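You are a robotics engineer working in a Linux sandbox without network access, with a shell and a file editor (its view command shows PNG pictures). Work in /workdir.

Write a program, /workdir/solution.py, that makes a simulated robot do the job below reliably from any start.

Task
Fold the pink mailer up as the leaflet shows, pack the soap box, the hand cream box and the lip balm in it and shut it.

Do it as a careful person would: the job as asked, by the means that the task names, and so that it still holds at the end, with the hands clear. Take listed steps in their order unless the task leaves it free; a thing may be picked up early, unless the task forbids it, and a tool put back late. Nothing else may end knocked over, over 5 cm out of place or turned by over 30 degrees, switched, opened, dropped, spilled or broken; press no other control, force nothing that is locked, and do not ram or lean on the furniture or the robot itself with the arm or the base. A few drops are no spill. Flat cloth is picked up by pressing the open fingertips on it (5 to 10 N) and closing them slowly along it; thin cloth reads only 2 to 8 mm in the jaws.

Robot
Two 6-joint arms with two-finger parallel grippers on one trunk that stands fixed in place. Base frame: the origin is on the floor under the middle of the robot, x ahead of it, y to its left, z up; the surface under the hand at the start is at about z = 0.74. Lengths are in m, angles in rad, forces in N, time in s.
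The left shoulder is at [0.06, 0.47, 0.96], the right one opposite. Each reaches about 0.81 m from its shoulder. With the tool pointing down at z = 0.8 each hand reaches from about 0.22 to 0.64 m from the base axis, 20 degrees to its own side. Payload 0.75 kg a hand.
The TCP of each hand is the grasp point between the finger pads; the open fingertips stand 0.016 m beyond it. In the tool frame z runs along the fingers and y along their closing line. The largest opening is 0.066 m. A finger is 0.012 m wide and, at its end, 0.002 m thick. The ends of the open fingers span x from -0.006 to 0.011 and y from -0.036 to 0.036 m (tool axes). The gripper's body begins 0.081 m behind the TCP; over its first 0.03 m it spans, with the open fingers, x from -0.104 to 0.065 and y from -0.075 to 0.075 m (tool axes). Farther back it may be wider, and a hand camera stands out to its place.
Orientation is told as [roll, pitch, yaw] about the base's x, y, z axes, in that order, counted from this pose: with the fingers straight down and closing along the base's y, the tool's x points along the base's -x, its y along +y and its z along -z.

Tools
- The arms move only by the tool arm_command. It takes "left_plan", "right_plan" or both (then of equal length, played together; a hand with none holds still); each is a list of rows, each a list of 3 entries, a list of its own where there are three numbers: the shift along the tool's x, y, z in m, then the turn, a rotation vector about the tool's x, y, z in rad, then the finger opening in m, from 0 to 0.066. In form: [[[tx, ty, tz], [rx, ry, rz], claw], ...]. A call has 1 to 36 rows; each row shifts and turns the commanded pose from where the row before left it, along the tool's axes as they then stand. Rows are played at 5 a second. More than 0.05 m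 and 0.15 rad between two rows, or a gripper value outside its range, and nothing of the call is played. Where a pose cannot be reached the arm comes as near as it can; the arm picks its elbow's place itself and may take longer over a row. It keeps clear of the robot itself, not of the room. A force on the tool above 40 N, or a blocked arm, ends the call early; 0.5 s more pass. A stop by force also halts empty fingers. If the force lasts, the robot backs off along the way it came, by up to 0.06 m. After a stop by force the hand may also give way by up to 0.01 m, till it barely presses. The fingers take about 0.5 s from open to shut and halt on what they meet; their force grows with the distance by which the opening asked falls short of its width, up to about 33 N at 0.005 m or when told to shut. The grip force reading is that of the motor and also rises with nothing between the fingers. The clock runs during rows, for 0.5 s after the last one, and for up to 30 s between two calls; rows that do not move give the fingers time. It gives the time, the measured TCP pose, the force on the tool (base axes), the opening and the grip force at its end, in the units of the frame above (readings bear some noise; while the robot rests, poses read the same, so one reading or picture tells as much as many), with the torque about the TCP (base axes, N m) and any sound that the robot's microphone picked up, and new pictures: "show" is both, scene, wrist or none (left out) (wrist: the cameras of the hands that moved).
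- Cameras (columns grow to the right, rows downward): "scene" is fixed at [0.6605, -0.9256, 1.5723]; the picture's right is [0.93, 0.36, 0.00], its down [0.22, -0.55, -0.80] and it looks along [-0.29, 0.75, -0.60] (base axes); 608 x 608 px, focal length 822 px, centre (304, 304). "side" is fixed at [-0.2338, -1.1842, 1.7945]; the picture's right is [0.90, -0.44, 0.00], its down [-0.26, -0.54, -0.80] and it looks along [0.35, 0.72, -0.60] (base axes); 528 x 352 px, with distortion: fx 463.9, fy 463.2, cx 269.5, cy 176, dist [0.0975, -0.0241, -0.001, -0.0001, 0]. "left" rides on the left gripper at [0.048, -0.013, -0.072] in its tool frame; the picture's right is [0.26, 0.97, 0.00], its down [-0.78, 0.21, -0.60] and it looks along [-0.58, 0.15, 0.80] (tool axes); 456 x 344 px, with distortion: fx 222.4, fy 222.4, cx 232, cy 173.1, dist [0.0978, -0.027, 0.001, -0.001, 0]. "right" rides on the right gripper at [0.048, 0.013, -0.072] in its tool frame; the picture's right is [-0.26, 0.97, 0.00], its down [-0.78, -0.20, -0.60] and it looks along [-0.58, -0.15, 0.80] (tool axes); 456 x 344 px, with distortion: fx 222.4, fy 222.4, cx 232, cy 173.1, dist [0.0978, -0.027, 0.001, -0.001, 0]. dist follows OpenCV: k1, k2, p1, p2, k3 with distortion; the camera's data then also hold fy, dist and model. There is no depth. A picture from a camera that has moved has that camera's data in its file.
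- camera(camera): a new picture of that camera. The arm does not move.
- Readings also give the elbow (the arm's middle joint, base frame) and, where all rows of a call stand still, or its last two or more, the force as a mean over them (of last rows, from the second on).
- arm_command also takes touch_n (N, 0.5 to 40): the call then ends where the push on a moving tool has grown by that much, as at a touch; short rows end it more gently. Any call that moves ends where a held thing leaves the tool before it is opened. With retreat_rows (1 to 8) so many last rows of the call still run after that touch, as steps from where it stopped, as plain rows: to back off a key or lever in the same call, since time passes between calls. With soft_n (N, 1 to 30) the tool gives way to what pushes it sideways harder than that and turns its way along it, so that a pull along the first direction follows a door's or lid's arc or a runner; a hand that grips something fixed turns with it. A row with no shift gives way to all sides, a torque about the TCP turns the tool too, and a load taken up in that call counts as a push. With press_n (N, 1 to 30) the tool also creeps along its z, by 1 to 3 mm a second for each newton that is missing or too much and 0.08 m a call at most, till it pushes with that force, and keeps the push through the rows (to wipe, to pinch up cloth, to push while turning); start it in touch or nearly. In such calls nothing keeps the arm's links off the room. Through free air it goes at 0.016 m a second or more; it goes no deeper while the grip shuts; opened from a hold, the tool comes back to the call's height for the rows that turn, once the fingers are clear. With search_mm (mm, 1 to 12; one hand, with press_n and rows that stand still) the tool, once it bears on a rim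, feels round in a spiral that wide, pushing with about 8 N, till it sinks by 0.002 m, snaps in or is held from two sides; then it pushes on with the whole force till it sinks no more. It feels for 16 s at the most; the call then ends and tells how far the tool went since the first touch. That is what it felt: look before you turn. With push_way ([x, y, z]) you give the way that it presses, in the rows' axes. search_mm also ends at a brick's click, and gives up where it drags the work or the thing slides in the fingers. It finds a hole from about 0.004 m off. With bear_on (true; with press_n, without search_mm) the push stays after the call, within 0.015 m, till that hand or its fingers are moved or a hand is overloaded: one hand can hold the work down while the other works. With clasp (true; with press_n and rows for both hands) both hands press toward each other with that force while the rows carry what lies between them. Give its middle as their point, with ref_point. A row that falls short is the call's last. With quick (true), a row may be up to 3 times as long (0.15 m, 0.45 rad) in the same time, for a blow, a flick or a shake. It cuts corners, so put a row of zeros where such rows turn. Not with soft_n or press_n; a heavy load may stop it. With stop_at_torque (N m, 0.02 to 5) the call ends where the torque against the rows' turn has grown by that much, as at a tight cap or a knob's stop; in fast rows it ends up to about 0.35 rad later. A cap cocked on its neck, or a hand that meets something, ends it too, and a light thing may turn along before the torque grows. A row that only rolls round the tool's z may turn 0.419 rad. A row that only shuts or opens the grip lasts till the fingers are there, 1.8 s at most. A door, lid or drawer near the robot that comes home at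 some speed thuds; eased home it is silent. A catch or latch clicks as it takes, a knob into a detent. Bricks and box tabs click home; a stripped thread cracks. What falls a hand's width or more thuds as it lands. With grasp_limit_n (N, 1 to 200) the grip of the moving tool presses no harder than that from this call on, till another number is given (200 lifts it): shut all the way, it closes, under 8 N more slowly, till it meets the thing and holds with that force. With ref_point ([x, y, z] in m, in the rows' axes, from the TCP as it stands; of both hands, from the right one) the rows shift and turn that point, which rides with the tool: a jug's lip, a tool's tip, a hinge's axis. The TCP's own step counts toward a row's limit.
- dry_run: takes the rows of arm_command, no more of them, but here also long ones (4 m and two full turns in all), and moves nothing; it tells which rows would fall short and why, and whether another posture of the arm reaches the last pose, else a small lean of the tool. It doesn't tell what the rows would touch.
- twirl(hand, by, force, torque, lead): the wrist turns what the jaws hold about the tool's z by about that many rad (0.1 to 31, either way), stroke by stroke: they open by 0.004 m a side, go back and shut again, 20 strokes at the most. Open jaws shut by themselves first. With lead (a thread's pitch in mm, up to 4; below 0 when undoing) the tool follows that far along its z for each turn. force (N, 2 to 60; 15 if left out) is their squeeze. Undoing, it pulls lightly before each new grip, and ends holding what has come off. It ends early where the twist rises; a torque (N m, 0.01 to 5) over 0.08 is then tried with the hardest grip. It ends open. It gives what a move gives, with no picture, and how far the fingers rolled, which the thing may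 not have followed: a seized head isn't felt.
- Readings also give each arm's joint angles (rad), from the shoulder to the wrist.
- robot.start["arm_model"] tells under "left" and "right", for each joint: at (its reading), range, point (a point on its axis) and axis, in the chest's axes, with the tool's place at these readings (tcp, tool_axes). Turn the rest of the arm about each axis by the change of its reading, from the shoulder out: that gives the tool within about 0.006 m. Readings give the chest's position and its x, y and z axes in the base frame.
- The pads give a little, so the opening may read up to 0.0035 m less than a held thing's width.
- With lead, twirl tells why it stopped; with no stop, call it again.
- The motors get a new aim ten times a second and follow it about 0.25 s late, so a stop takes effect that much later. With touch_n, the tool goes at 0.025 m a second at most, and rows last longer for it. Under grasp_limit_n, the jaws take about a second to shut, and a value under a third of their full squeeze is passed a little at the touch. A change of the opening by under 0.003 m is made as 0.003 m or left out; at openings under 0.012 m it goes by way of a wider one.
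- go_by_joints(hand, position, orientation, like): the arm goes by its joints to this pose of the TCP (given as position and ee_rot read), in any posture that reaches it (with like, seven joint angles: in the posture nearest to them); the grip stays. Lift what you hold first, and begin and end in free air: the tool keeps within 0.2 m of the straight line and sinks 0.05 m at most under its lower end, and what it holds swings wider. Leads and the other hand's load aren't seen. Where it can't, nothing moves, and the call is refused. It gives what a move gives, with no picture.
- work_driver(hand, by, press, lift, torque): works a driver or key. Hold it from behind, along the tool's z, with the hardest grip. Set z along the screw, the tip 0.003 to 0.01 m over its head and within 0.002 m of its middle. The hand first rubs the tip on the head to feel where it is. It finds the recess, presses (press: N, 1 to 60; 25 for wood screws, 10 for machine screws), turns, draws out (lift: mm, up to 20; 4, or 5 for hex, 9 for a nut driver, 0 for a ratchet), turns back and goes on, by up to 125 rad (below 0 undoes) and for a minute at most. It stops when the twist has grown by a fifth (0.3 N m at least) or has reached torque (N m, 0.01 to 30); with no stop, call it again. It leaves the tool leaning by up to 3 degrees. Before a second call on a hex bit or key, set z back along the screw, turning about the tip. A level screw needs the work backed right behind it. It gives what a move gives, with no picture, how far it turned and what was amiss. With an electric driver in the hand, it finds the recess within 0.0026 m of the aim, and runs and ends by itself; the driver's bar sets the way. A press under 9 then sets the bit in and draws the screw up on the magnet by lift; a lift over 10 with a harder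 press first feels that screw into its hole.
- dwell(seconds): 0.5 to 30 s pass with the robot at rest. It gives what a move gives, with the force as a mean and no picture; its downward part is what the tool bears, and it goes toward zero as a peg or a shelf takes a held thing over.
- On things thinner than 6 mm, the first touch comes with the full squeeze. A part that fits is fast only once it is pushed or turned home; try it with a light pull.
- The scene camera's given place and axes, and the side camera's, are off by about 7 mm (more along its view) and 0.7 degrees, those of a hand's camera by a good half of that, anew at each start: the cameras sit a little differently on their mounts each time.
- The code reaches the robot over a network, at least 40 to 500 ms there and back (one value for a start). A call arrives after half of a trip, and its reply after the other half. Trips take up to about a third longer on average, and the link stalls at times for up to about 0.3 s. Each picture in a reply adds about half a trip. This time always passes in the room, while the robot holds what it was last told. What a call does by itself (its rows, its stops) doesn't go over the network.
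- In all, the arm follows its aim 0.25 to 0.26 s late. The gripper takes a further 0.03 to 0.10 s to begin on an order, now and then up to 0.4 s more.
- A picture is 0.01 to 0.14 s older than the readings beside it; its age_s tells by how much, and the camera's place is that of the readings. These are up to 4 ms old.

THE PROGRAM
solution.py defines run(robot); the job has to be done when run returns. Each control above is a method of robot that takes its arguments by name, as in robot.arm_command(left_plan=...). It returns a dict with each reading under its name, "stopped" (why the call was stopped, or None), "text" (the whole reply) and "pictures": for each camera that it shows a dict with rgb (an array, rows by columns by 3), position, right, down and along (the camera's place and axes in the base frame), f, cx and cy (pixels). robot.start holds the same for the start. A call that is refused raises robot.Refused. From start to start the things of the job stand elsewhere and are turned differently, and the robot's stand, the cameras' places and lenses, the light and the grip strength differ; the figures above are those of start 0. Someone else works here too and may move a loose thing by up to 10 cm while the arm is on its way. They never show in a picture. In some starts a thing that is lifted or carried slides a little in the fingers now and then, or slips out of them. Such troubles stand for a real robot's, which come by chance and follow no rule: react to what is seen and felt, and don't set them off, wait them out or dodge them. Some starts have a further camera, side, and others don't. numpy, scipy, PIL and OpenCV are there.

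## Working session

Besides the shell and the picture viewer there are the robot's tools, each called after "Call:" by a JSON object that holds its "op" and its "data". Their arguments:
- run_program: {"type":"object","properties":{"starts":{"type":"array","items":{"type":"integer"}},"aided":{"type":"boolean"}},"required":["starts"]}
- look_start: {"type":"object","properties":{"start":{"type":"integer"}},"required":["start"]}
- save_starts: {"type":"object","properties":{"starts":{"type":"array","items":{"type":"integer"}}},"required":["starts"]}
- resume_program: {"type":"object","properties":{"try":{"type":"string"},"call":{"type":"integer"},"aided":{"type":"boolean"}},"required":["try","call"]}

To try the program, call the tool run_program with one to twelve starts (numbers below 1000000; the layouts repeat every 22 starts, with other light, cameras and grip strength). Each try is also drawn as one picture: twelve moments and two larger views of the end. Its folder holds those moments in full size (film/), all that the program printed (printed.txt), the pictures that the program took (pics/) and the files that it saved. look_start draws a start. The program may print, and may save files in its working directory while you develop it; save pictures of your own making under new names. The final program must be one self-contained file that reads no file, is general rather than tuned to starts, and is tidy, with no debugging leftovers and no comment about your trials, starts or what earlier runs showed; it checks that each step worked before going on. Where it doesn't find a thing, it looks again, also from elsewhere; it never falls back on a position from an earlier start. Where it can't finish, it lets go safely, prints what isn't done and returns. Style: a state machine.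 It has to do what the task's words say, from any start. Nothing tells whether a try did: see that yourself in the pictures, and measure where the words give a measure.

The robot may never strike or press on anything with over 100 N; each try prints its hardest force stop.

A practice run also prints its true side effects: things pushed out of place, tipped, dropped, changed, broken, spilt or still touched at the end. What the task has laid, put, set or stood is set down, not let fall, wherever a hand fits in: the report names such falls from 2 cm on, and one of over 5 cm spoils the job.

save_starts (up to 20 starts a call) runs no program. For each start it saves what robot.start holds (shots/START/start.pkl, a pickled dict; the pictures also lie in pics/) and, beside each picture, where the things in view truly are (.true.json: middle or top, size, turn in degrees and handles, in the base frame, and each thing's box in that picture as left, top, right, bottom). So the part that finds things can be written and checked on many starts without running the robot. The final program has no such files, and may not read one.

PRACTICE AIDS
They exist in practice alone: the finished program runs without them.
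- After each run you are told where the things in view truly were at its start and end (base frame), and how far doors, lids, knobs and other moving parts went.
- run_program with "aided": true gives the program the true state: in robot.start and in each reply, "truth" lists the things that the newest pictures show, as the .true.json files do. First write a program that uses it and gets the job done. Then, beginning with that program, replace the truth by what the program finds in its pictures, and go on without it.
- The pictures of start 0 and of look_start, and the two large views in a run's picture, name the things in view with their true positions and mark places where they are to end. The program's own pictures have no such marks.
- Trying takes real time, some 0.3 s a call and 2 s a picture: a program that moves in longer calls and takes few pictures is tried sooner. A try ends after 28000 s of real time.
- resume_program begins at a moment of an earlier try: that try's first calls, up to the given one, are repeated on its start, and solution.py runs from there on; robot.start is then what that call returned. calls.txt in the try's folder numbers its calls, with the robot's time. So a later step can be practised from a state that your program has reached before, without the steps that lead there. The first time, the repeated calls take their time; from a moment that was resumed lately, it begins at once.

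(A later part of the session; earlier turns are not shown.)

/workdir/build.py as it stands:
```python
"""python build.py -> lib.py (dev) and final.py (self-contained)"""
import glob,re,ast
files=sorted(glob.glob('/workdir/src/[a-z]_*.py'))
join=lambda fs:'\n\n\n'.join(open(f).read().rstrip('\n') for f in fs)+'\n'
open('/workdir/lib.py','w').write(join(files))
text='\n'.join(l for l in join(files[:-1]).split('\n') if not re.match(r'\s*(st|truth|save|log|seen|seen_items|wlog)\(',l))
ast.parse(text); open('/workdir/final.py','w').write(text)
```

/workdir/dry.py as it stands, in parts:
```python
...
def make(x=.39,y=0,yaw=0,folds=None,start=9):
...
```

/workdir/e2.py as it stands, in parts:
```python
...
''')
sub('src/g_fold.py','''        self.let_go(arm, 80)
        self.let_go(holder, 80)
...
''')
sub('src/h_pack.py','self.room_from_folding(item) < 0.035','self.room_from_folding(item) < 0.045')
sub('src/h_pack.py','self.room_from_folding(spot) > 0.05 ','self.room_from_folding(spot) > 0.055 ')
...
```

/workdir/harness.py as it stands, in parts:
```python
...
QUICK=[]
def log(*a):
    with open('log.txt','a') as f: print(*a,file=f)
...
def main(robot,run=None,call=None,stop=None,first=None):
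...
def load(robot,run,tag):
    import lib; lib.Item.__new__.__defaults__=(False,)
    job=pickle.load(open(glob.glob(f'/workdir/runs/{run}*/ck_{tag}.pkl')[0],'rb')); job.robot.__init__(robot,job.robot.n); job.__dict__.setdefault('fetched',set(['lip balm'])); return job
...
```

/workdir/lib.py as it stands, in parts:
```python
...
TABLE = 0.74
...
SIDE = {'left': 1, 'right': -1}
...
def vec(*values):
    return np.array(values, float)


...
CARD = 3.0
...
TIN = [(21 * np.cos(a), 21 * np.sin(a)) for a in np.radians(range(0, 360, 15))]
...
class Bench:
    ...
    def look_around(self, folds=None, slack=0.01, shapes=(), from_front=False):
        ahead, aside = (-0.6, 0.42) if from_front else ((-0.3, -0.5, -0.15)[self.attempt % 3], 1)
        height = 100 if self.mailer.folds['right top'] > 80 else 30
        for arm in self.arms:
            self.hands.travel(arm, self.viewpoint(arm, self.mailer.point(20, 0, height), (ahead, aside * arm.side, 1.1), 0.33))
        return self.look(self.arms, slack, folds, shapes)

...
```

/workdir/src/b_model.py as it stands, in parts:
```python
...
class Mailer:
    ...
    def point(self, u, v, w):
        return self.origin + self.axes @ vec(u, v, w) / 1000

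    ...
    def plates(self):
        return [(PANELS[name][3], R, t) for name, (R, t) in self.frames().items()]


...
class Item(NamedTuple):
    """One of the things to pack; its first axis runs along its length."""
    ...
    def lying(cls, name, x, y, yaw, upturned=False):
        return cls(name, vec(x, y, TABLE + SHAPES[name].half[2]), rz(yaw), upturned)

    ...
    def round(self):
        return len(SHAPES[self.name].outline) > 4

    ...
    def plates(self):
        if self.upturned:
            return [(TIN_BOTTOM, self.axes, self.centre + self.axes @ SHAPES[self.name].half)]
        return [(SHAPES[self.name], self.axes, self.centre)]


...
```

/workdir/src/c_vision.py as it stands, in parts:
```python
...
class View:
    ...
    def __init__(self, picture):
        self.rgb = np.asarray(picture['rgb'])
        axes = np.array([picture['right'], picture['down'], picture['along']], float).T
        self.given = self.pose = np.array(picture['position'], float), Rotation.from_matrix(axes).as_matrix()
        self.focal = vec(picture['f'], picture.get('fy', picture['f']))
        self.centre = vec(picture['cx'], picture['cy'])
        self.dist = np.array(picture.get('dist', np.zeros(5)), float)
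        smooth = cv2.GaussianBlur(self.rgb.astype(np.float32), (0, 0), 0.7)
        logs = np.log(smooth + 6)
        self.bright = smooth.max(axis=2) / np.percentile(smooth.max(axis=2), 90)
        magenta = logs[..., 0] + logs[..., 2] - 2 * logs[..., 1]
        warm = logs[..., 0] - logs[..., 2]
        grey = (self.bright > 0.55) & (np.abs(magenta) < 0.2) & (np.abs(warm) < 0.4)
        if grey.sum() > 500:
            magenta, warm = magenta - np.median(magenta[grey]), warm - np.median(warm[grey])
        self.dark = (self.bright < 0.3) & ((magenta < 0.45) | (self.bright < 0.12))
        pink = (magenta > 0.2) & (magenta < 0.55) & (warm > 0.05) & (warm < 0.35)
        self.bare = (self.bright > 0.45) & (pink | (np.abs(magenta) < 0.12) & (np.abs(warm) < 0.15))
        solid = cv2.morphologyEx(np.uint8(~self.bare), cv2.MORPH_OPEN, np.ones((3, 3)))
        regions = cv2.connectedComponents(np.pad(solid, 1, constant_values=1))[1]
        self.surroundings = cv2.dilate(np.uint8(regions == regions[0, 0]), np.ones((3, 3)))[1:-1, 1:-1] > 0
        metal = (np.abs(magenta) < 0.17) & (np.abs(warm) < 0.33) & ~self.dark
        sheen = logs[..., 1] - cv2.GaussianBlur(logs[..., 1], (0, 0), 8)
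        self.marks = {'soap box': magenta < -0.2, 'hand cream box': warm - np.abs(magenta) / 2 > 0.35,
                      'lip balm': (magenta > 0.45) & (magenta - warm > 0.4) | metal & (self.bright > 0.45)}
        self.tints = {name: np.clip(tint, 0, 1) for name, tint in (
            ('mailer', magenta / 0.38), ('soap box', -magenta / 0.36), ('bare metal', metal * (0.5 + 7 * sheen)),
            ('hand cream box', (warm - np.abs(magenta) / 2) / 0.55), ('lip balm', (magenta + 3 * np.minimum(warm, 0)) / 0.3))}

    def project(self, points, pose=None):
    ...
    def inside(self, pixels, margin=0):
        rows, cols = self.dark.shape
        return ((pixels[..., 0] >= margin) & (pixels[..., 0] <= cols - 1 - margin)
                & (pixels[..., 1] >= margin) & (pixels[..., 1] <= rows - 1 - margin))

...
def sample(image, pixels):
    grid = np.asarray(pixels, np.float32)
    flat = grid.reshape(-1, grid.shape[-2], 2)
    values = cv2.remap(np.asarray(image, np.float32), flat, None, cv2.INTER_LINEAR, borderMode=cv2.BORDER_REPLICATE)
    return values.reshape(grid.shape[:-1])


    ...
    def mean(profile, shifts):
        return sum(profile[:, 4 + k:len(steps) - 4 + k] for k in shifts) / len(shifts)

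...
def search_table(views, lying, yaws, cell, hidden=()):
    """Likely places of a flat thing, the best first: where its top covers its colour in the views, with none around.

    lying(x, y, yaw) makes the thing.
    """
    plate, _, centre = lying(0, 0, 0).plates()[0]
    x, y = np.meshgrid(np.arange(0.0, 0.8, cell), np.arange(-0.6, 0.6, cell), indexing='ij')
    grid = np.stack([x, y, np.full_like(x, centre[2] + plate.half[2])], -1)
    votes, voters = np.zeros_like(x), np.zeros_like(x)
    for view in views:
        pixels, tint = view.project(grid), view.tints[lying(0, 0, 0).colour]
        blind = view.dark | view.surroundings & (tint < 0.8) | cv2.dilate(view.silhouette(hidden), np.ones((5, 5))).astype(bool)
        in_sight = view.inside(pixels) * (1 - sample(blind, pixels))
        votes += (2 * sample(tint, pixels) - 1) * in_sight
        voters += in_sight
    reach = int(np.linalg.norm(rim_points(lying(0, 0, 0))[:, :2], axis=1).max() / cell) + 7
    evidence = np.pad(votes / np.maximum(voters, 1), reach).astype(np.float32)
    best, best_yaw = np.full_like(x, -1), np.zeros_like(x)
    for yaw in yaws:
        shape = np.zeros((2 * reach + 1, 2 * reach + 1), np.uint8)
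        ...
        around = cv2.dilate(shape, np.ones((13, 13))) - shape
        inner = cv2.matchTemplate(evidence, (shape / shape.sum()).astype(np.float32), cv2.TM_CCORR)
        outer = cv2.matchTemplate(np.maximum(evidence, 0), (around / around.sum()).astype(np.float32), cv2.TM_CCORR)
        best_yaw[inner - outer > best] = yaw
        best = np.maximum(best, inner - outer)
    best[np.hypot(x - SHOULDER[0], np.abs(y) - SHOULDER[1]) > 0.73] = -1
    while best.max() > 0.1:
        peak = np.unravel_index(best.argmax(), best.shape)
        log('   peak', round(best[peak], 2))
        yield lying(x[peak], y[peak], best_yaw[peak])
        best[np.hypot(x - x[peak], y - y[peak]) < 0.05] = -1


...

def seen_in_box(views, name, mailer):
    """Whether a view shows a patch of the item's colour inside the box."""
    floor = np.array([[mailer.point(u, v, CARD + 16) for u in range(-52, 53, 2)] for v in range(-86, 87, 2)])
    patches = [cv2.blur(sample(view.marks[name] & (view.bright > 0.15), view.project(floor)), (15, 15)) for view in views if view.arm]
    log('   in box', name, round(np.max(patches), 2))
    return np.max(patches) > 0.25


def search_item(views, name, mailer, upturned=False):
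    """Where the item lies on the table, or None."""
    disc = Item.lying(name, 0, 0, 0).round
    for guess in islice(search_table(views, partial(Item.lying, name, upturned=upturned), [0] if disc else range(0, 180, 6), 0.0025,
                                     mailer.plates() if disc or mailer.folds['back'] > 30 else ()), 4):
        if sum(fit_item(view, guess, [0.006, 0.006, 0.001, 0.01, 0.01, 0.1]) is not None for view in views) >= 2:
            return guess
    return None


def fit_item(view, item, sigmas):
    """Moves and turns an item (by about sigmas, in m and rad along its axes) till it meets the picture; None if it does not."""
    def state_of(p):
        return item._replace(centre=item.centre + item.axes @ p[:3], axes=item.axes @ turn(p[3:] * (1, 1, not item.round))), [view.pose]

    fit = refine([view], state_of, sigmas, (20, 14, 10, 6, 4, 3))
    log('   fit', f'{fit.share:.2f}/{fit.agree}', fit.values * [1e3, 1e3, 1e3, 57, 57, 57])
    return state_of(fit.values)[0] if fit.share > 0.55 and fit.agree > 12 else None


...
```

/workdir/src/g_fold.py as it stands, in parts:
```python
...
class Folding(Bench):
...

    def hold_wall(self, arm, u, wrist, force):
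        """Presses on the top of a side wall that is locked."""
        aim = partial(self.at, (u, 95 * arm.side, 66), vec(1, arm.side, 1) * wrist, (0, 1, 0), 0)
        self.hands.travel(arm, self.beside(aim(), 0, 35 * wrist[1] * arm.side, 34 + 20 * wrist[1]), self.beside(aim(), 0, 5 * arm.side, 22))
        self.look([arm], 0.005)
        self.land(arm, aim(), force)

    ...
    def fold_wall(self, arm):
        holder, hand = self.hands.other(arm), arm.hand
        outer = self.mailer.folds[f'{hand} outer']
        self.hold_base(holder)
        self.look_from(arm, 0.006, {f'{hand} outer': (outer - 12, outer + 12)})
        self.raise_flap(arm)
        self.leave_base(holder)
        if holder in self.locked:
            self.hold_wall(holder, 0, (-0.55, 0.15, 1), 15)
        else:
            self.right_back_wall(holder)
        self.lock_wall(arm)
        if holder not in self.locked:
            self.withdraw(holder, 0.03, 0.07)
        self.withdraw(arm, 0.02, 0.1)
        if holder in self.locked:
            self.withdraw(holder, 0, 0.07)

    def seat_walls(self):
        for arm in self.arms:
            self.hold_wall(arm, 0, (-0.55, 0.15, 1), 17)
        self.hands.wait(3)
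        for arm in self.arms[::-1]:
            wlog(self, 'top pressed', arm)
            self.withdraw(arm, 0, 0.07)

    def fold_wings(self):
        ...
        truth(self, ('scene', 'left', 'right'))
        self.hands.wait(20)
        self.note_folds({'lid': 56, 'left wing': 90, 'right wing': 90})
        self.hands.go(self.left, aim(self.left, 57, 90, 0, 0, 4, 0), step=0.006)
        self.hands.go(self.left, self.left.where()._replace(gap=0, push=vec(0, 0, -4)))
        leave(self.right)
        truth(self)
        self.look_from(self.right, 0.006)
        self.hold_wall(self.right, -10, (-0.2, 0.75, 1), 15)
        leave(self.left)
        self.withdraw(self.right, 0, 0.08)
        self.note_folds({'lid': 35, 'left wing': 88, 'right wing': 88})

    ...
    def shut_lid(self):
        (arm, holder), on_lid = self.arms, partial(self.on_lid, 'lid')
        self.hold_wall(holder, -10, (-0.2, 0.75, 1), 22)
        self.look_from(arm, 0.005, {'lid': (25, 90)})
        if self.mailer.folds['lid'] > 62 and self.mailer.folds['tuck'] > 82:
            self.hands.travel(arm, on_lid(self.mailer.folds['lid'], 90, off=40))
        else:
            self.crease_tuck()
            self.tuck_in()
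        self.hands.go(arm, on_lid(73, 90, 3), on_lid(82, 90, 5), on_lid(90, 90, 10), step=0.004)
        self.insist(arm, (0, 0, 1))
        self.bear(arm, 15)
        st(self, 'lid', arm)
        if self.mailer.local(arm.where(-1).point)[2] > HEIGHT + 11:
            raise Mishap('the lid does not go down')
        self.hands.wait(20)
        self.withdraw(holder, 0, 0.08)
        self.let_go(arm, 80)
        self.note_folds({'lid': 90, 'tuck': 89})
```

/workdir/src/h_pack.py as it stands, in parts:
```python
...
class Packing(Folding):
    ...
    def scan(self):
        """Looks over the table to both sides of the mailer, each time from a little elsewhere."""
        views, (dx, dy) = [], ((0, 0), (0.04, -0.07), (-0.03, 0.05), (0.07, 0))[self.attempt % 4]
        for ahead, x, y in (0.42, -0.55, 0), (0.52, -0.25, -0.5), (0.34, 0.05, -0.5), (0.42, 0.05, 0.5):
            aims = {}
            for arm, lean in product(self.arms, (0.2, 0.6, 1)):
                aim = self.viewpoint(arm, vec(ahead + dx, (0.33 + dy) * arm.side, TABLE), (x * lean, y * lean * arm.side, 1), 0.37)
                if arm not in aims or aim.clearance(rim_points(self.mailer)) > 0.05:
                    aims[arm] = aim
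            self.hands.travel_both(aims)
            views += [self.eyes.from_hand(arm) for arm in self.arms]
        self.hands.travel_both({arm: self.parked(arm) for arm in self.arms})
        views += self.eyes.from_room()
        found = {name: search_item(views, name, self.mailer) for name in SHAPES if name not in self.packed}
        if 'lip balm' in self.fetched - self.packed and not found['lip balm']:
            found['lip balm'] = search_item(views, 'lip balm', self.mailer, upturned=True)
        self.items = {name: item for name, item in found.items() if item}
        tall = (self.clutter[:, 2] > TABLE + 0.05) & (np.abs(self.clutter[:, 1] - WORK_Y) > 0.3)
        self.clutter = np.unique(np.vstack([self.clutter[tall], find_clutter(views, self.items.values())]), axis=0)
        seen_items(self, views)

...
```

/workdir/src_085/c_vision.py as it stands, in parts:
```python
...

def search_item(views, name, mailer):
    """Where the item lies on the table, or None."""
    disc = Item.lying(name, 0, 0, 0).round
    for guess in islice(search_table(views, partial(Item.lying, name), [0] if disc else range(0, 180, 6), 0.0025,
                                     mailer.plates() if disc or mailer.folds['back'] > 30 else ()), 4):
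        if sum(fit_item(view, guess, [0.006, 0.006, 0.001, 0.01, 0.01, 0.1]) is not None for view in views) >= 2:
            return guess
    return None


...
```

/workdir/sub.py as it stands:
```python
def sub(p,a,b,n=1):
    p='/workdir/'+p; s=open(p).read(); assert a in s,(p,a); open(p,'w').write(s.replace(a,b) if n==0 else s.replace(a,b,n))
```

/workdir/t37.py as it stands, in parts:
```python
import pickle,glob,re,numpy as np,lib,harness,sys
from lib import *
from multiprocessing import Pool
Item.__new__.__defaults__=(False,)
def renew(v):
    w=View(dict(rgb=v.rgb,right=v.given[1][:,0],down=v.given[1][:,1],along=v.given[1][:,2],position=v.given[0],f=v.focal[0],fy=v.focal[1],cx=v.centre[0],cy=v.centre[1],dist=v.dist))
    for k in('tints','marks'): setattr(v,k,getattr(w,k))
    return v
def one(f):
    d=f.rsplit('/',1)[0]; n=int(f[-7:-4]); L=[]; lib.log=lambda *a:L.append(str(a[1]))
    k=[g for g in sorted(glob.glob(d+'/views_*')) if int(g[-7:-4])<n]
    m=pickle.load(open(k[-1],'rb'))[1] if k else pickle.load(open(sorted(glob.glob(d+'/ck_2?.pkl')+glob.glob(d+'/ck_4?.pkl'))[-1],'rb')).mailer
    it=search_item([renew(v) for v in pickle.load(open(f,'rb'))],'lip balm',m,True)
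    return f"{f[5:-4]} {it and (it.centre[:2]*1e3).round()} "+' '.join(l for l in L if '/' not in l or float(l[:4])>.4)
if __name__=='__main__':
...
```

```bash
cd /workdir && cat > e1.py <<'EOF'
import sys; sys.path.insert(0,'/workdir')
from sub import sub
c='src/c_vision.py'
sub(c,"sheen = logs[..., 1] - cv2.GaussianBlur(logs[..., 1], (0, 0), 8)","sheen = logs[..., 1] - ndimage.gaussian_filter(logs[..., 1] * metal, 6) / ndimage.gaussian_filter(metal + 1e-4, 6)")
sub(c,"view.surroundings & (tint < 0.8)","view.surroundings & ((tint < 0.8) | (colour == 'bare metal'))")
sub(c,"view.tints[lying(0, 0, 0).colour]","view.tints[colour]")
sub(c,"    plate, _, centre = lying(0, 0, 0).plates()[0]\n","    (plate, _, centre), colour = lying(0, 0, 0).plates()[0], lying(0, 0, 0).colour\n")
sub(c,"round(best[peak], 2))","f'{best[peak]:.2f}@{x[peak]:.2f},{y[peak]:.2f}')")
EOF
python e1.py && python build.py && python t37.py | grep "107\|46/\|103"
```

```text
084_start42/scan_727 None 0.57@0.78,0.58 0.56@0.25,0.58 0.44/21 0.49@0.65,-0.14 0.62/15 0.50/16 0.46/22 0.46@0.66,0.23 0.80/8
084_start46/scan_720 None 0.57@0.37,-0.58 0.45@0.61,-0.58 0.53/17 0.42@0.20,-0.59 0.40@0.45,-0.58
084_start46/scan_761 None 0.48@0.46,-0.14 0.42@0.62,-0.58 0.39@0.41,-0.15 0.46/16 0.38@0.20,-0.05
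084_start57/scan_553 [688. -98.] 0.54@0.65,-0.58 0.46/22 0.48@0.72,-0.57 0.42/10 0.54/26 0.45@0.69,-0.10 0.58/14 0.62/30
086_start103/scan_040 None 0.55@0.59,-0.58 0.44@0.20,-0.58 0.43@0.20,0.03 0.58/21 0.40@0.21,0.58
086_start107/scan_040 None 0.52@0.19,-0.09 0.67/24 0.48@0.20,-0.01 0.67/8 0.47@0.78,0.58 0.47@0.19,0.06
086_start107/scan_622 None 0.56@0.28,0.57 0.42/20 0.55@0.78,0.56 0.47@0.36,0.58 0.46/12 0.43@0.54,0.58
086_start107/scan_687 [435. 172.] 0.59@0.78,0.56 0.58@0.28,0.57 0.42/20 0.58@0.43,0.17 1.00/48 0.92/44 1.00/46 1.24/46
086_start107/scan_716 None 0.57@0.28,0.58 0.42/20 0.53@0.78,0.58 0.45@0.33,0.58 0.41@0.59,0.58
```

```bash
cd /workdir && cat > e1.py <<'EOF'
import sys; sys.path.insert(0,'/workdir')
from sub import sub
c='src/c_vision.py'
sub(c,"view.surroundings & ((tint < 0.8) | (colour == 'bare metal'))","view.surroundings & (tint < 0.8)")
sub(c,"view.tints[colour]","view.tints[lying(0, 0, 0).colour]")
sub(c,"    (plate, _, centre), colour = lying(0, 0, 0).plates()[0], lying(0, 0, 0).colour\n","    plate, _, centre = lying(0, 0, 0).plates()[0]\n")
sub(c,"def search_item(views, name, mailer, upturned=False):","def search_item(views, name, mailer):")
sub(c,"partial(Item.lying, name, upturned=upturned), [0]","partial(Item.lying, name), [0]")
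sub(c,"def fit_item(view, item, sigmas):",'''def search_upturned_tin(views):
    """Where the lip balm lies upside down, or None: several views must show a disc of bare metal with a darker rim all round."""
    x, y = np.meshgrid(np.arange(0.15, 0.75, 0.002), np.arange(-0.56, 0.56, 0.002), indexing='ij')
    grid, rings = np.stack([x, y, np.full_like(x, TABLE + 0.016)], -1), []
    for view in views:
        pixels = view.project(grid)
        top = sample(view.tints['bare metal'], pixels) * view.inside(pixels)
        inner, outer = ([np.roll(top, cells, (0, 1)) for cells in np.rint(np.multiply(TIN[::2], scale)).astype(int)] for scale in (0.41, 0.59))
        rings.append(cv2.dilate(np.sort(np.subtract(inner, outer), axis=0)[2], np.ones((3, 3))))
    score = np.sort(rings, axis=0)[-3:-1].mean(axis=0)
    peak = np.unravel_index(score.argmax(), score.shape)
    log('   peak', f'{score[peak]:.2f}@{x[peak]:.2f},{y[peak]:.2f}')
    return Item.lying('lip balm', x[peak], y[peak], 0, upturned=True) if score[peak] > 0.3 else None


def fit_item(view, item, sigmas):''')
sub('src/h_pack.py',"search_item(views, 'lip balm', self.mailer, upturned=True)","search_upturned_tin(views)")
sub('t37.py',"it=search_item([renew(v) for v in pickle.load(open(f,'rb'))],'lip balm',m,True)","it=search_upturned_tin([renew(v) for v in pickle.load(open(f,'rb'))])")
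EOF
python e1.py && python build.py && time python t37.py; cat > t38.py <<'EOF'
from t37 import *
def two(d):
    L=open(d+'/log.txt').read(); out=[]
    for n,name in re.findall(r'#(\d+) SEEN[^\n]*\n +in box (\w+)',L):
        V,m,T=pickle.load(open(f'{d}/views_{int(n):03d}.pkl','rb')); R=[]; lib.log=lambda *a:R.append(a[2])
        seen_in_box([renew(v) for v in V if v.arm],'lip balm',m); out.append(f'{name[0]}{R[0]:.2f}')
    return ' '.join(out)
if __name__=='__main__':
    with Pool(2) as p: print(' | '.join(p.map(two,sorted(glob.glob('runs/08[46]_*')))))
EOF
python t38.py
```

```text
084_start42/scan_727 None 0.08@0.73,0.31
084_start44/scan_647 None 0.08@0.45,0.15
084_start46/scan_720 None 0.12@0.58,-0.54
084_start46/scan_761 None 0.06@0.30,-0.36
084_start50/scan_655 None 0.09@0.40,-0.41
084_start50/scan_743 None 0.08@0.44,0.15
084_start57/scan_553 None 0.05@0.44,-0.12
084_start60/scan_704 None 0.08@0.44,0.15
086_start103/scan_040 None 0.05@0.31,0.38
086_start106/scan_040 None 0.07@0.36,-0.24
086_start106/scan_649 None 0.09@0.45,-0.12
086_start107/scan_040 None 0.08@0.22,-0.15
086_start107/scan_622 None 0.07@0.54,-0.47
086_start107/scan_687 [434. 170.] 0.96@0.43,0.17
086_start107/scan_716 [434. 178.] 0.62@0.43,0.18
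086_start120/scan_040 None 0.08@0.22,-0.45
s0.04 s0.21 h0.78 l0.88 | s0.14 h0.07 l0.88 | s0.00 s0.17 h0.10 l0.80 | s0.17 h0.23 l0.18 l0.13 l0.85 | s0.19 h0.22 l0.80 | s0.18 h0.19 l0.92 | s0.00 s0.19 h0.20 l0.21 l0.81 | s0.18 h0.53 l0.91 | s0.13 h0.08 l0.74 | s0.00 s0.19 h0.53 l0.83 | s0.17 h0.13 l0.93 | s0.17 h0.17 h0.17 l0.93 | s0.16 h0.16 l0.86 | s0.18 h0.19 h0.20 l0.84 | s0.11 h0.12 h0.15 l0.07 l0.17 | 
real	0m5.892s
user	0m9.429s
sys	0m0.989s
```

```bash
cd /workdir && cat > t39.py <<'EOF'
from t37 import *
ims=[]
for d in ('runs/084_start42','runs/084_start51','runs/084_start57','runs/084_start47'):
    n=re.findall(r'#(\d+) SEEN[^\n]*\n +in box hand',open(d+'/log.txt').read())[-1]
    V,m,T=pickle.load(open(f'{d}/views_{int(n):03d}.pkl','rb'))
    floor = np.array([[m.point(u, v, CARD + 16) for u in range(-52, 53, 2)] for v in range(-86, 87, 2)])
    for v in V:
        if v.arm:
            renew(v); p=v.project(floor); im=np.stack([sample(v.rgb[...,k],p) for k in(2,1,0)],-1); k=sample(v.marks['lip balm']&(v.bright>.15),p)
            ims.append(cv2.resize(np.vstack([im,np.dstack([k*255]*3)]),None,fx=2.5,fy=2.5))
cv2.imwrite('v/a.png',np.hstack(ims))
EOF
python t39.py
```

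```text
[ WARN:0@0.634] global loadsave.cpp:1063 imwrite_ Unsupported depth image for selected encoder is fallbacked to CV_8U.
```

View /workdir/v/a.png

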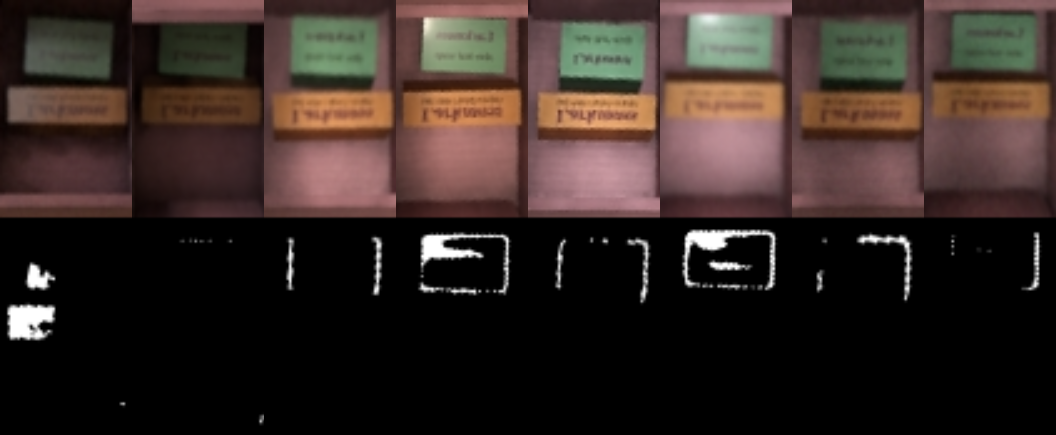

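```bash
cd /workdir && cat > e1.py <<'EOF'
import sys; sys.path.insert(0,'/workdir')
from sub import sub
c='src/c_vision.py'
sub(c," | metal & (self.bright > 0.45)}",", 'bare metal': metal}")
s=open(c).read(); a=s.index('def seen_in_box'); b=s.index('def search_item')
s=s[:a]+'''def seen_in_box(views, name, mailer):
    """Whether a view shows a patch of the item's colour inside the box, or the lip balm's bare bottom at its left end."""
    def patch(colour, rightmost):
        floor = np.array([[mailer.point(u, v, CARD + 16) for u in range(-52, 53, 2)] for v in range(rightmost, 87, 2)])
        return np.max([cv2.blur(sample(view.marks[colour] & (view.bright > 0.15), view.project(floor)), (15, 15)) for view in views if view.arm])

    log('   in box', name, round(patch(name, -86), 2), round(patch('bare metal', 16), 2))
    return patch(name, -86) > 0.25 or name == 'lip balm' and patch('bare metal', 16) > 0.5


'''+s[b:]; open(c,'w').write(s)
EOF
python e1.py && python build.py && cat > solution.py <<'EOF'
import sys; sys.path.insert(0,'/workdir')
from harness import *
def run(robot):
    QUICK.append(1)
    t=robot.start['time_s']
    if t<600: main(robot,'086_start120',290,stop=lambda j: 'left ears' not in j.state or j.tries[j.state]>=3)
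    else: main(robot,'086_start107',671,stop=lambda j: j.tries[j.state]>=4)
EOF
for d in runs/084_* runs/086_start10*; do echo "${d#runs/}: $(awk '/^== /{on=($0 ~ /press the walls/)} on' $d/log.txt | grep -E "top pressed|SEEN" | sed -E 's/.*SEEN.*err ([^|]*)\|.*/S \1/; s/#?[0-9]+ top pressed//; s/roll.* F /F/; s/lag.*F/F/; s/gap.*//; s/\.[0-9]*//g; s/ +/ /g; s/\[ /[/g; s/ \]/]/g' | tr '\n' ';')"; done
```

```text
084_start42: S -1 -2 -1;S -1 -1 -1; [89 83 96 89 89] F[1 4 17] tip [2 -93 65]; [89 93 86 89 89] F[1 0 22] tip [-0 92 65];S -1 -0 -1;
084_start43: S 1 2 -1;S -0 3 -1; [89 83 96 89 89] F[2 1 18] tip [0 -93 66]; [89 91 88 89 89] F[1 1 21] tip [1 94 70];S 3 2 -1;
084_start44: S 0 1 -1;S 1 2 -0; [89 84 95 89 89] F[0 1 19] tip [1 -93 69]; [89 88 90 89 89] F[2 -0 19] tip [2 92 68];S 2 1 -1;
084_start46: S 5 1 -0;S 4 2 -0; [90 88 92 89 89] F[-1 -1 19] tip [1 -90 69]; [89 90 90 89 89] F[1 0 22] tip [3 92 69];S 5 1 -0;
084_start47: S 2 0 -1;S 2 2 -1; [89 94 85 89 89] F[2 2 17] tip [0 -91 67]; [90 91 88 89 89] F[-0 0 19] tip [3 89 68];S 5 1 -1;
084_start49: S -6 1 1;S -6 2 1; [89 86 93 89 89] F[0 2 19] tip [1 -93 68]; [89 94 85 89 89] F[-0 0 22] tip [2 91 67];S -5 3 0;
084_start50: S -1 -0 1;S -3 0 1; [89 83 96 89 89] F[3 3 18] tip [2 -93 69]; [89 94 85 89 89] F[0 -0 21] tip [1 92 64];S 0 0 1;
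084_start51: S -2 2 -0;S -2 4 1; [89 84 94 89 89] F[0 1 19] tip [2 -94 67]; [89 90 89 89 89] F[-0 -0 22] tip [0 93 65];S 1 3 1;
084_start55: S 0 -1 0;S -1 -1 -0; [89 90 88 89 nan] F[3 -0 18] tip [-1 -93 66]; [89 90 89 89 nan] F[1 1 19] tip [2 93 65];S 5 -0 0;
084_start57: S 4 0 -1;S 5 5 -1; [89 89 90 89 89] F[2 2 19] tip [3 -94 71]; [89 89 90 89 89] F[-0 0 23] tip [1 91 67];S 5 1 -0;
084_start58: S 6 -1 -0;S 8 3 0; [89 79 99 89 89] F[3 2 21] tip [0 -94 68]; [89 94 85 89 89] F[0 -1 21] tip [0 88 66];S 6 -0 -1;
084_start60: S -5 -1 2;S -6 0 2; [89 81 97 89 89] F[2 2 18] tip [0 -98 67]; [89 91 87 89 89] F[1 1 21] tip [2 93 69];S 0 0 1;
086_start103: S -1 1 1;S -1 1 1; r tip [0 -91 66] F [4 4 16] ; l tip [1 92 67] F [-1 1 22] ;S 1 1 0;
086_start106: S 4 1 -0;S 1 3 1; r tip [5 -98 68] F [1 0 20] ; l tip [6 95 65] F [0 -0 22] ;S 6 2 -1;
086_start107: S -1 -1 1;S 1 6 1; r tip [2 -94 68] F [0 1 19] ; l tip [-0 87 64] F [0 -0 21] ;S -0 1 -0;
```

Call:
{"op": "resume_program", "data": {"try": "086_start107", "call": 671, "aided": true}}

```text
start 107: the program ran to its end; ended at 1564 s after 179 calls; force stops 0; side effects: none; picture: runs/091_start107/film.png
truly, at the start (base frame, m): pink mailer middle [0.346, 0.015, 0.741], turned -102.0 degrees; soap box middle [0.335, -0.309, 0.748], turned 0.0 degrees; pink mailer inside top [0.35, 0.014, 0.743], turned -102.0 degrees; hand cream box middle [0.629, -0.304, 0.748], turned 140.0 degrees; lip balm middle [0.446, 0.354, 0.748], turned -1.0 degrees; pink mailer left outer wall middle [0.372, 0.142, 0.741], turned to -0.0 degrees (shut 90.0, open 0.0); pink mailer left front ear middle [0.285, 0.15, 0.741], turned to -0.0 degrees (shut 90.0, open 0.0); pink mailer left wall top middle [0.379,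 0.176, 0.741], turned to 0.0 degrees (shut 90.0, open 0.0); pink mailer right inner wall middle [0.306, -0.18, 0.741], turned to 0.0 degrees (shut 90.0, open 0.0); pink mailer right wall top middle [0.313, -0.147, 0.741], turned to 0.0 degrees (shut 90.0, open 0.0); pink mailer left inner wall middle [0.386, 0.21, 0.741], turned to 0.0 degrees (shut 90.0, open 0.0); pink mailer right back ear middle [0.407, -0.12, 0.741], turned to 0.0 degrees (shut 90.0, open 0.0); pink mailer right outer wall middle [0.32, -0.112, 0.741], turned to -0.0 degrees (shut 90.0, open 0.0); pink mailer front wall middle [0.26, 0.033, 0.741], turned to 0.0 degrees (shut 90.0, open 0.0); pink mailer left back ear middle [0.455, 0.115, 0.741], turned to 0.0 degrees (shut 90.0, open 0.0); caddy handle middle [0.425, -0.455, 0.812], turned 180.0 degrees
truly, at the end (base frame, m): caddy handle middle [0.425, -0.455, 0.812], turned 180.0 degrees; pink mailer left wall top middle [0.411, 0.118, 0.804], turned to 94.0 degrees (shut 90.0, open 0.0); pink mailer left outer wall middle [0.411, 0.121, 0.773], turned to 89.6 degrees (shut 90.0, open 0.0); pink mailer left lid wing middle [0.412, 0.11, 0.779], turned to 89.0 degrees (shut 90.0, open 0.0); pink mailer left inner wall middle [0.411, 0.114, 0.773], turned to 85.4 degrees (shut 90.0, open 0.0); pink mailer right wall top middle [0.408, -0.072, 0.805], turned to 89.5 degrees (shut 90.0, open 0.0); pink mailer right outer wall middle [0.408, -0.076, 0.773], turned to 89.6 degrees (shut 90.0, open 0.0); pink mailer right lid wing middle [0.41, -0.065, 0.779], turned to 89.0 degrees (shut 90.0, open 0.0); pink mailer right inner wall middle [0.408, -0.069, 0.774], turned to 89.9 degrees (shut 90.0, open 0.0); purple cap middle [0.395, -0.535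, 0.754], turned 180.0 degrees; pink mailer lid middle [0.41, 0.023, 0.802], turned to 91.5 degrees (shut 90.0, open 0.0); orange bottle middle [0.505, -0.515, 0.782], turned -90.0 degrees; pink mailer front wall middle [0.353, 0.024, 0.773], turned to 89.4 degrees (shut 90.0, open 0.0); pink mailer back wall middle [0.466, 0.022, 0.773], turned to 90.9 degrees (shut 90.0, open 0.0); green cap middle [0.395, -0.605, 0.754], turned 180.0 degrees; purple bottle middle [0.505, -0.59, 0.782], turned -90.0 degrees
truly, parts that move: pink mailer left outer wall turns from 90 (shut) to 0 (open) degrees: -0 at the start, -2.9 to 90.4 on the way, 89.6 at the end; pink mailer left front ear turns from 90 (shut) to 0 (open) degrees: -0 at the start, -22.1 to 144 on the way, 89.5 at the end; pink mailer left wall top turns from 90 (shut) to 0 (open) degrees: 0 at the start, -1.1 to 99.2 on the way, 94 at the end; pink mailer right inner wall turns from 90 (shut) to 0 (open) degrees: 0 at the start, 0 to 105.8 on the way, 89.9 at the end; pink mailer right wall top turns from 90 (shut) to 0 (open) degrees: 0 at the start, 0 to 99.4 on the way, 89.5 at the end; pink mailer left inner wall turns from 90 (shut) to 0 (open) degrees: 0 at the start, 0 to 106.4 on the way, 85.4 at the end; pink mailer right back ear turns from 90 (shut) to 0 (open) degrees: 0 at the start, -0.9 to 138.2 on the way, 89.5 at the end; pink mailer right outer wall turns from 90 (shut) to 0 (open) degrees: -0 at the start, -0.5 to 90.4 on the way, 89.6 at the end
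```

```bash
cd /workdir && grep -vE "land|borne|peak|fit 0.[0-4]" runs/091_start107/log.txt | sed 's/  */ /g' | cut -c1-130
```

```text
== 671 pack the lip balm (1) t=1194
 fit 1.00/9 [ 2.8 -4.3 0.1 0. 0. 0. ]
 items {'lip ': [434.0, 168.0, [1.0, -6.0]]} 681
 #700 SEEN 0.408 -0.054 2 share 0.91 n 1423 err -2 0 1|
 items {'lip ': [436.0, 172.0, [3.0, -2.0]]} 723
 fit 0.57/26 [-3.5 -1.4 -0.8 -0. -0. 0. ]
#722 gripped lip balm l tip [ 29.9 225.4 1.7] lag [ 1.4 -1.9 2.8] F [-2.3 1.5 1. ] gap 41.1
 #728 SEEN 0.409 -0.055 2 share 0.91 n 661 err -1 -1 1|
#736 set down l tip [-0.3 44. 6.7] lag [ 0.9 -0. -3. ] F [-0.8 0.5 7. ] gap 41.1
 #744 SEEN 0.407 -0.048 1 share 0.89 n 1344 err -1 0 1| L.wing 14/13 R.wing 3/0
 in box lip balm 0.12 0.99
== 744 fold the lid's wings in (0) t=1318
 #756 SEEN 0.399 0.022 1 share 0.88 n 1311 err -1 1 1|
#762 pinched l tip [ 60.5 112.5 131.8] lag [0.4 0.3 2.4] F [-1.7 0.9 0.9] gap 1.9
#762 pinched r tip [ 65.6 -113.7 134. ] lag [ 0.1 0.2 -0.5] F [ 0.2 0.2 -0.6] gap 1.9
#763 wings l tip [-17.6 81.1 78.1] lag [2.6 5.2 2.3] F [-0.5 -3.7 2.5] gap 3.7
#763 wings r tip [-16.7 -79.9 79.3] lag [ 1.7 -6.6 1.2] F [0.7 4.8 2.2] gap 3.7
 #774 SEEN 0.403 0.020 2 share 0.83 n 726 err -2 2 1|
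 #778 SEEN 0.403 0.019 2 share 0.87 n 602 err -2 1 1|
 #796 SEEN 0.405 0.020 2 share 0.91 n 1393 err -1 -1 1| lid 33/31 L.wing 80/86 R.wing 86/85
== 796 shut the lid (0) t=1428
 #800 SEEN 0.404 0.021 2 share 0.82 n 689 err -2 0 1| L.wing 80/86
 #811 SEEN 0.405 0.023 2 share 0.75 n 880 err -1 -1 1| L.wing 80/86
#814 pinched l tip [-20.6 55.6 195.1] lag [-2.7 2.4 -1.2] F [-3.1 2.2 0.8] gap 1.9
#815 tuck l tip [-33.9 55.8 133. ] lag [ -7.7 2.1 -13. ] F [-4.2 -0.4 8.2] gap 3.7
 #823 SEEN 0.407 0.024 -0 share 0.83 n 894 err -2 1 1| lid 36/35 tuck 58/55 L.wing 80/86
#826 tuck bent l tip [-37.3 21.2 99.5] lag [ 0.7 3.9 -3.3] F [-5.5 5.1 2.6] gap 46.4
 #829 SEEN 0.408 0.023 -0 share 0.82 n 576 err -1 -0 1| lid 54/52 tuck 118/118 L.wing 80/88
#831 tuck in l tip [-42.1 23.3 74.4] lag [-0.4 1.8 -4. ] F [-4.6 1.5 8.7] gap 46.7
#833 lid l tip [-2.3 28.9 64.8] lag [-0.3 0.3 0.4] F [-0.7 0.8 21.2] gap 65.5
 #843 SEEN 0.408 0.024 -0 share 0.88 n 1143 err -2 1 1| lid 91/92 tuck 90/88 L.wing 80/89
 #847 SEEN 0.408 0.025 -0 share 0.89 n 903 lid 96/92 L.wing 80/89
END done
 #850 T: None L.top 94, L.outer 90, L.lid wing 89, L.inner 85, R.top 90, R.outer 90, R.lid wing 89, R.inner 90, lid 92, front 89, 
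```

```bash
cd /workdir && cat > e1.py <<'EOF'
import sys; sys.path.insert(0,'/workdir')
from sub import sub
g='src/g_fold.py'
sub('src/c_vision.py',"if fit.share > 0.55 and fit.agree > 12","if fit.share > (0.35 if item.upturned else 0.55) and fit.agree > 12")
sub(g,"def hold_wall(self, arm, u, wrist, force):","def hold_wall(self, arm, place, wrist, force, closing=(0, 1, 0)):")
sub(g,"partial(self.at, (u, 95 * arm.side, 66), vec(1, arm.side, 1) * wrist, (0, 1, 0), 0)","partial(self.at, (place[0], place[1] * arm.side, 66), vec(1, arm.side, 1) * wrist, closing, 0)")
sub(g,"self.hold_wall(holder, 0, (-0.55","self.hold_wall(holder, (0, 95), (-0.55")
sub(g,"self.hold_wall(self.right, -10,","self.hold_wall(self.right, (-10, 95),")
sub(g,"self.hold_wall(holder, -10,","self.hold_wall(holder, (-10, 95),")
sub(g,"""    def seat_walls(self):
        for arm in self.arms:
            self.hold_wall(arm, 0, (-0.55, 0.15, 1), 17)
""",'''    def seat_walls(self):
        """Presses both side walls' tops level, with the fingertips' whole width across them."""
        for arm in self.arms:
            self.hold_wall(arm, (0, 94), (-0.4, 0, 1), 17, closing=(-arm.side, 0, 0))
''')
EOF
python e1.py && python build.py && cat > t40.py <<'EOF'
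import dry,sys
from dry import *
dry.VERB=1; dry.LIMIT=25
F={'front':88,'back':90,'lid':-8,'left wing':14,'right wing':0}|{f'{h} {w}':90 for h in SIDE for w in('front ear','back ear','outer','top','inner')}
j=make(.402,.02,0,F,7); j.look_around(); j.seat_walls(); j.look_around()
EOF
python t40.py | cut -c1-190
```

```text
make:38 l  [ 33.  -7. 110.   0.  77.  33.]  
make:38 r  [ 33.  -7. 110.   0.  77.  33.]  
look_around:1105 l  [ 41.   9.  87.   4.  78. -48.]  
look_around:1105 r  [ 45.  15.  80.   3.  80. -44.]  
hold_wall:1480 l  [ 53.  27.  98. -25.  44. 159.]  
hold_wall:1482 l  [ 53.  30.  98. -26.  42. 162.]  f+|L.top 11, f+|L.inner 12, f+|L.outer 12, f-|L.top 13, f-|L.inner 15
hold_wall:1480 r  [ 56.  32.  89. -24.  49. 160.]  
hold_wall:1482 r  [ 56.  35.  88. -25.  47. 162.]  f-|R.top 11, f-|R.inner 12, f-|R.outer 12, f+|R.top 13, f+|R.inner 15
withdraw:1066 r  [ 56.  35.  88. -25.  47. 162.]  f-|R.top 11, f-|R.inner 12, f-|R.outer 12, f+|R.top 13, f+|R.inner 15
withdraw:1067 r  [ 59.  27.  89. -23.  55. 161.]  
withdraw:1066 l  [ 53.  30.  98. -26.  42. 162.]  f+|L.top 11, f+|L.inner 12, f+|L.outer 12, f-|L.top 13, f-|L.inner 15
withdraw:1067 l  [ 56.  21.  99. -24.  50. 160.]  
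look_around:1105 l  [ 41.   9.  87.   4.  78. -48.]  
look_around:1105 r  [ 45.  15.  80.   3.  79. -44.]  
```

```bash
cd /workdir
python lint.py; cat > stub.py <<'EOF'
import sys; sys.path.insert(0,'/workdir')
from harness import *
def run(robot):
    QUICK.append(1)
    main(robot,stop=lambda j: j.tries[j.state]>=4)
EOF
cp stub.py solution.py
```

```text
undefined {'trouble'}
1951 lines; >130: 44 max 161
```

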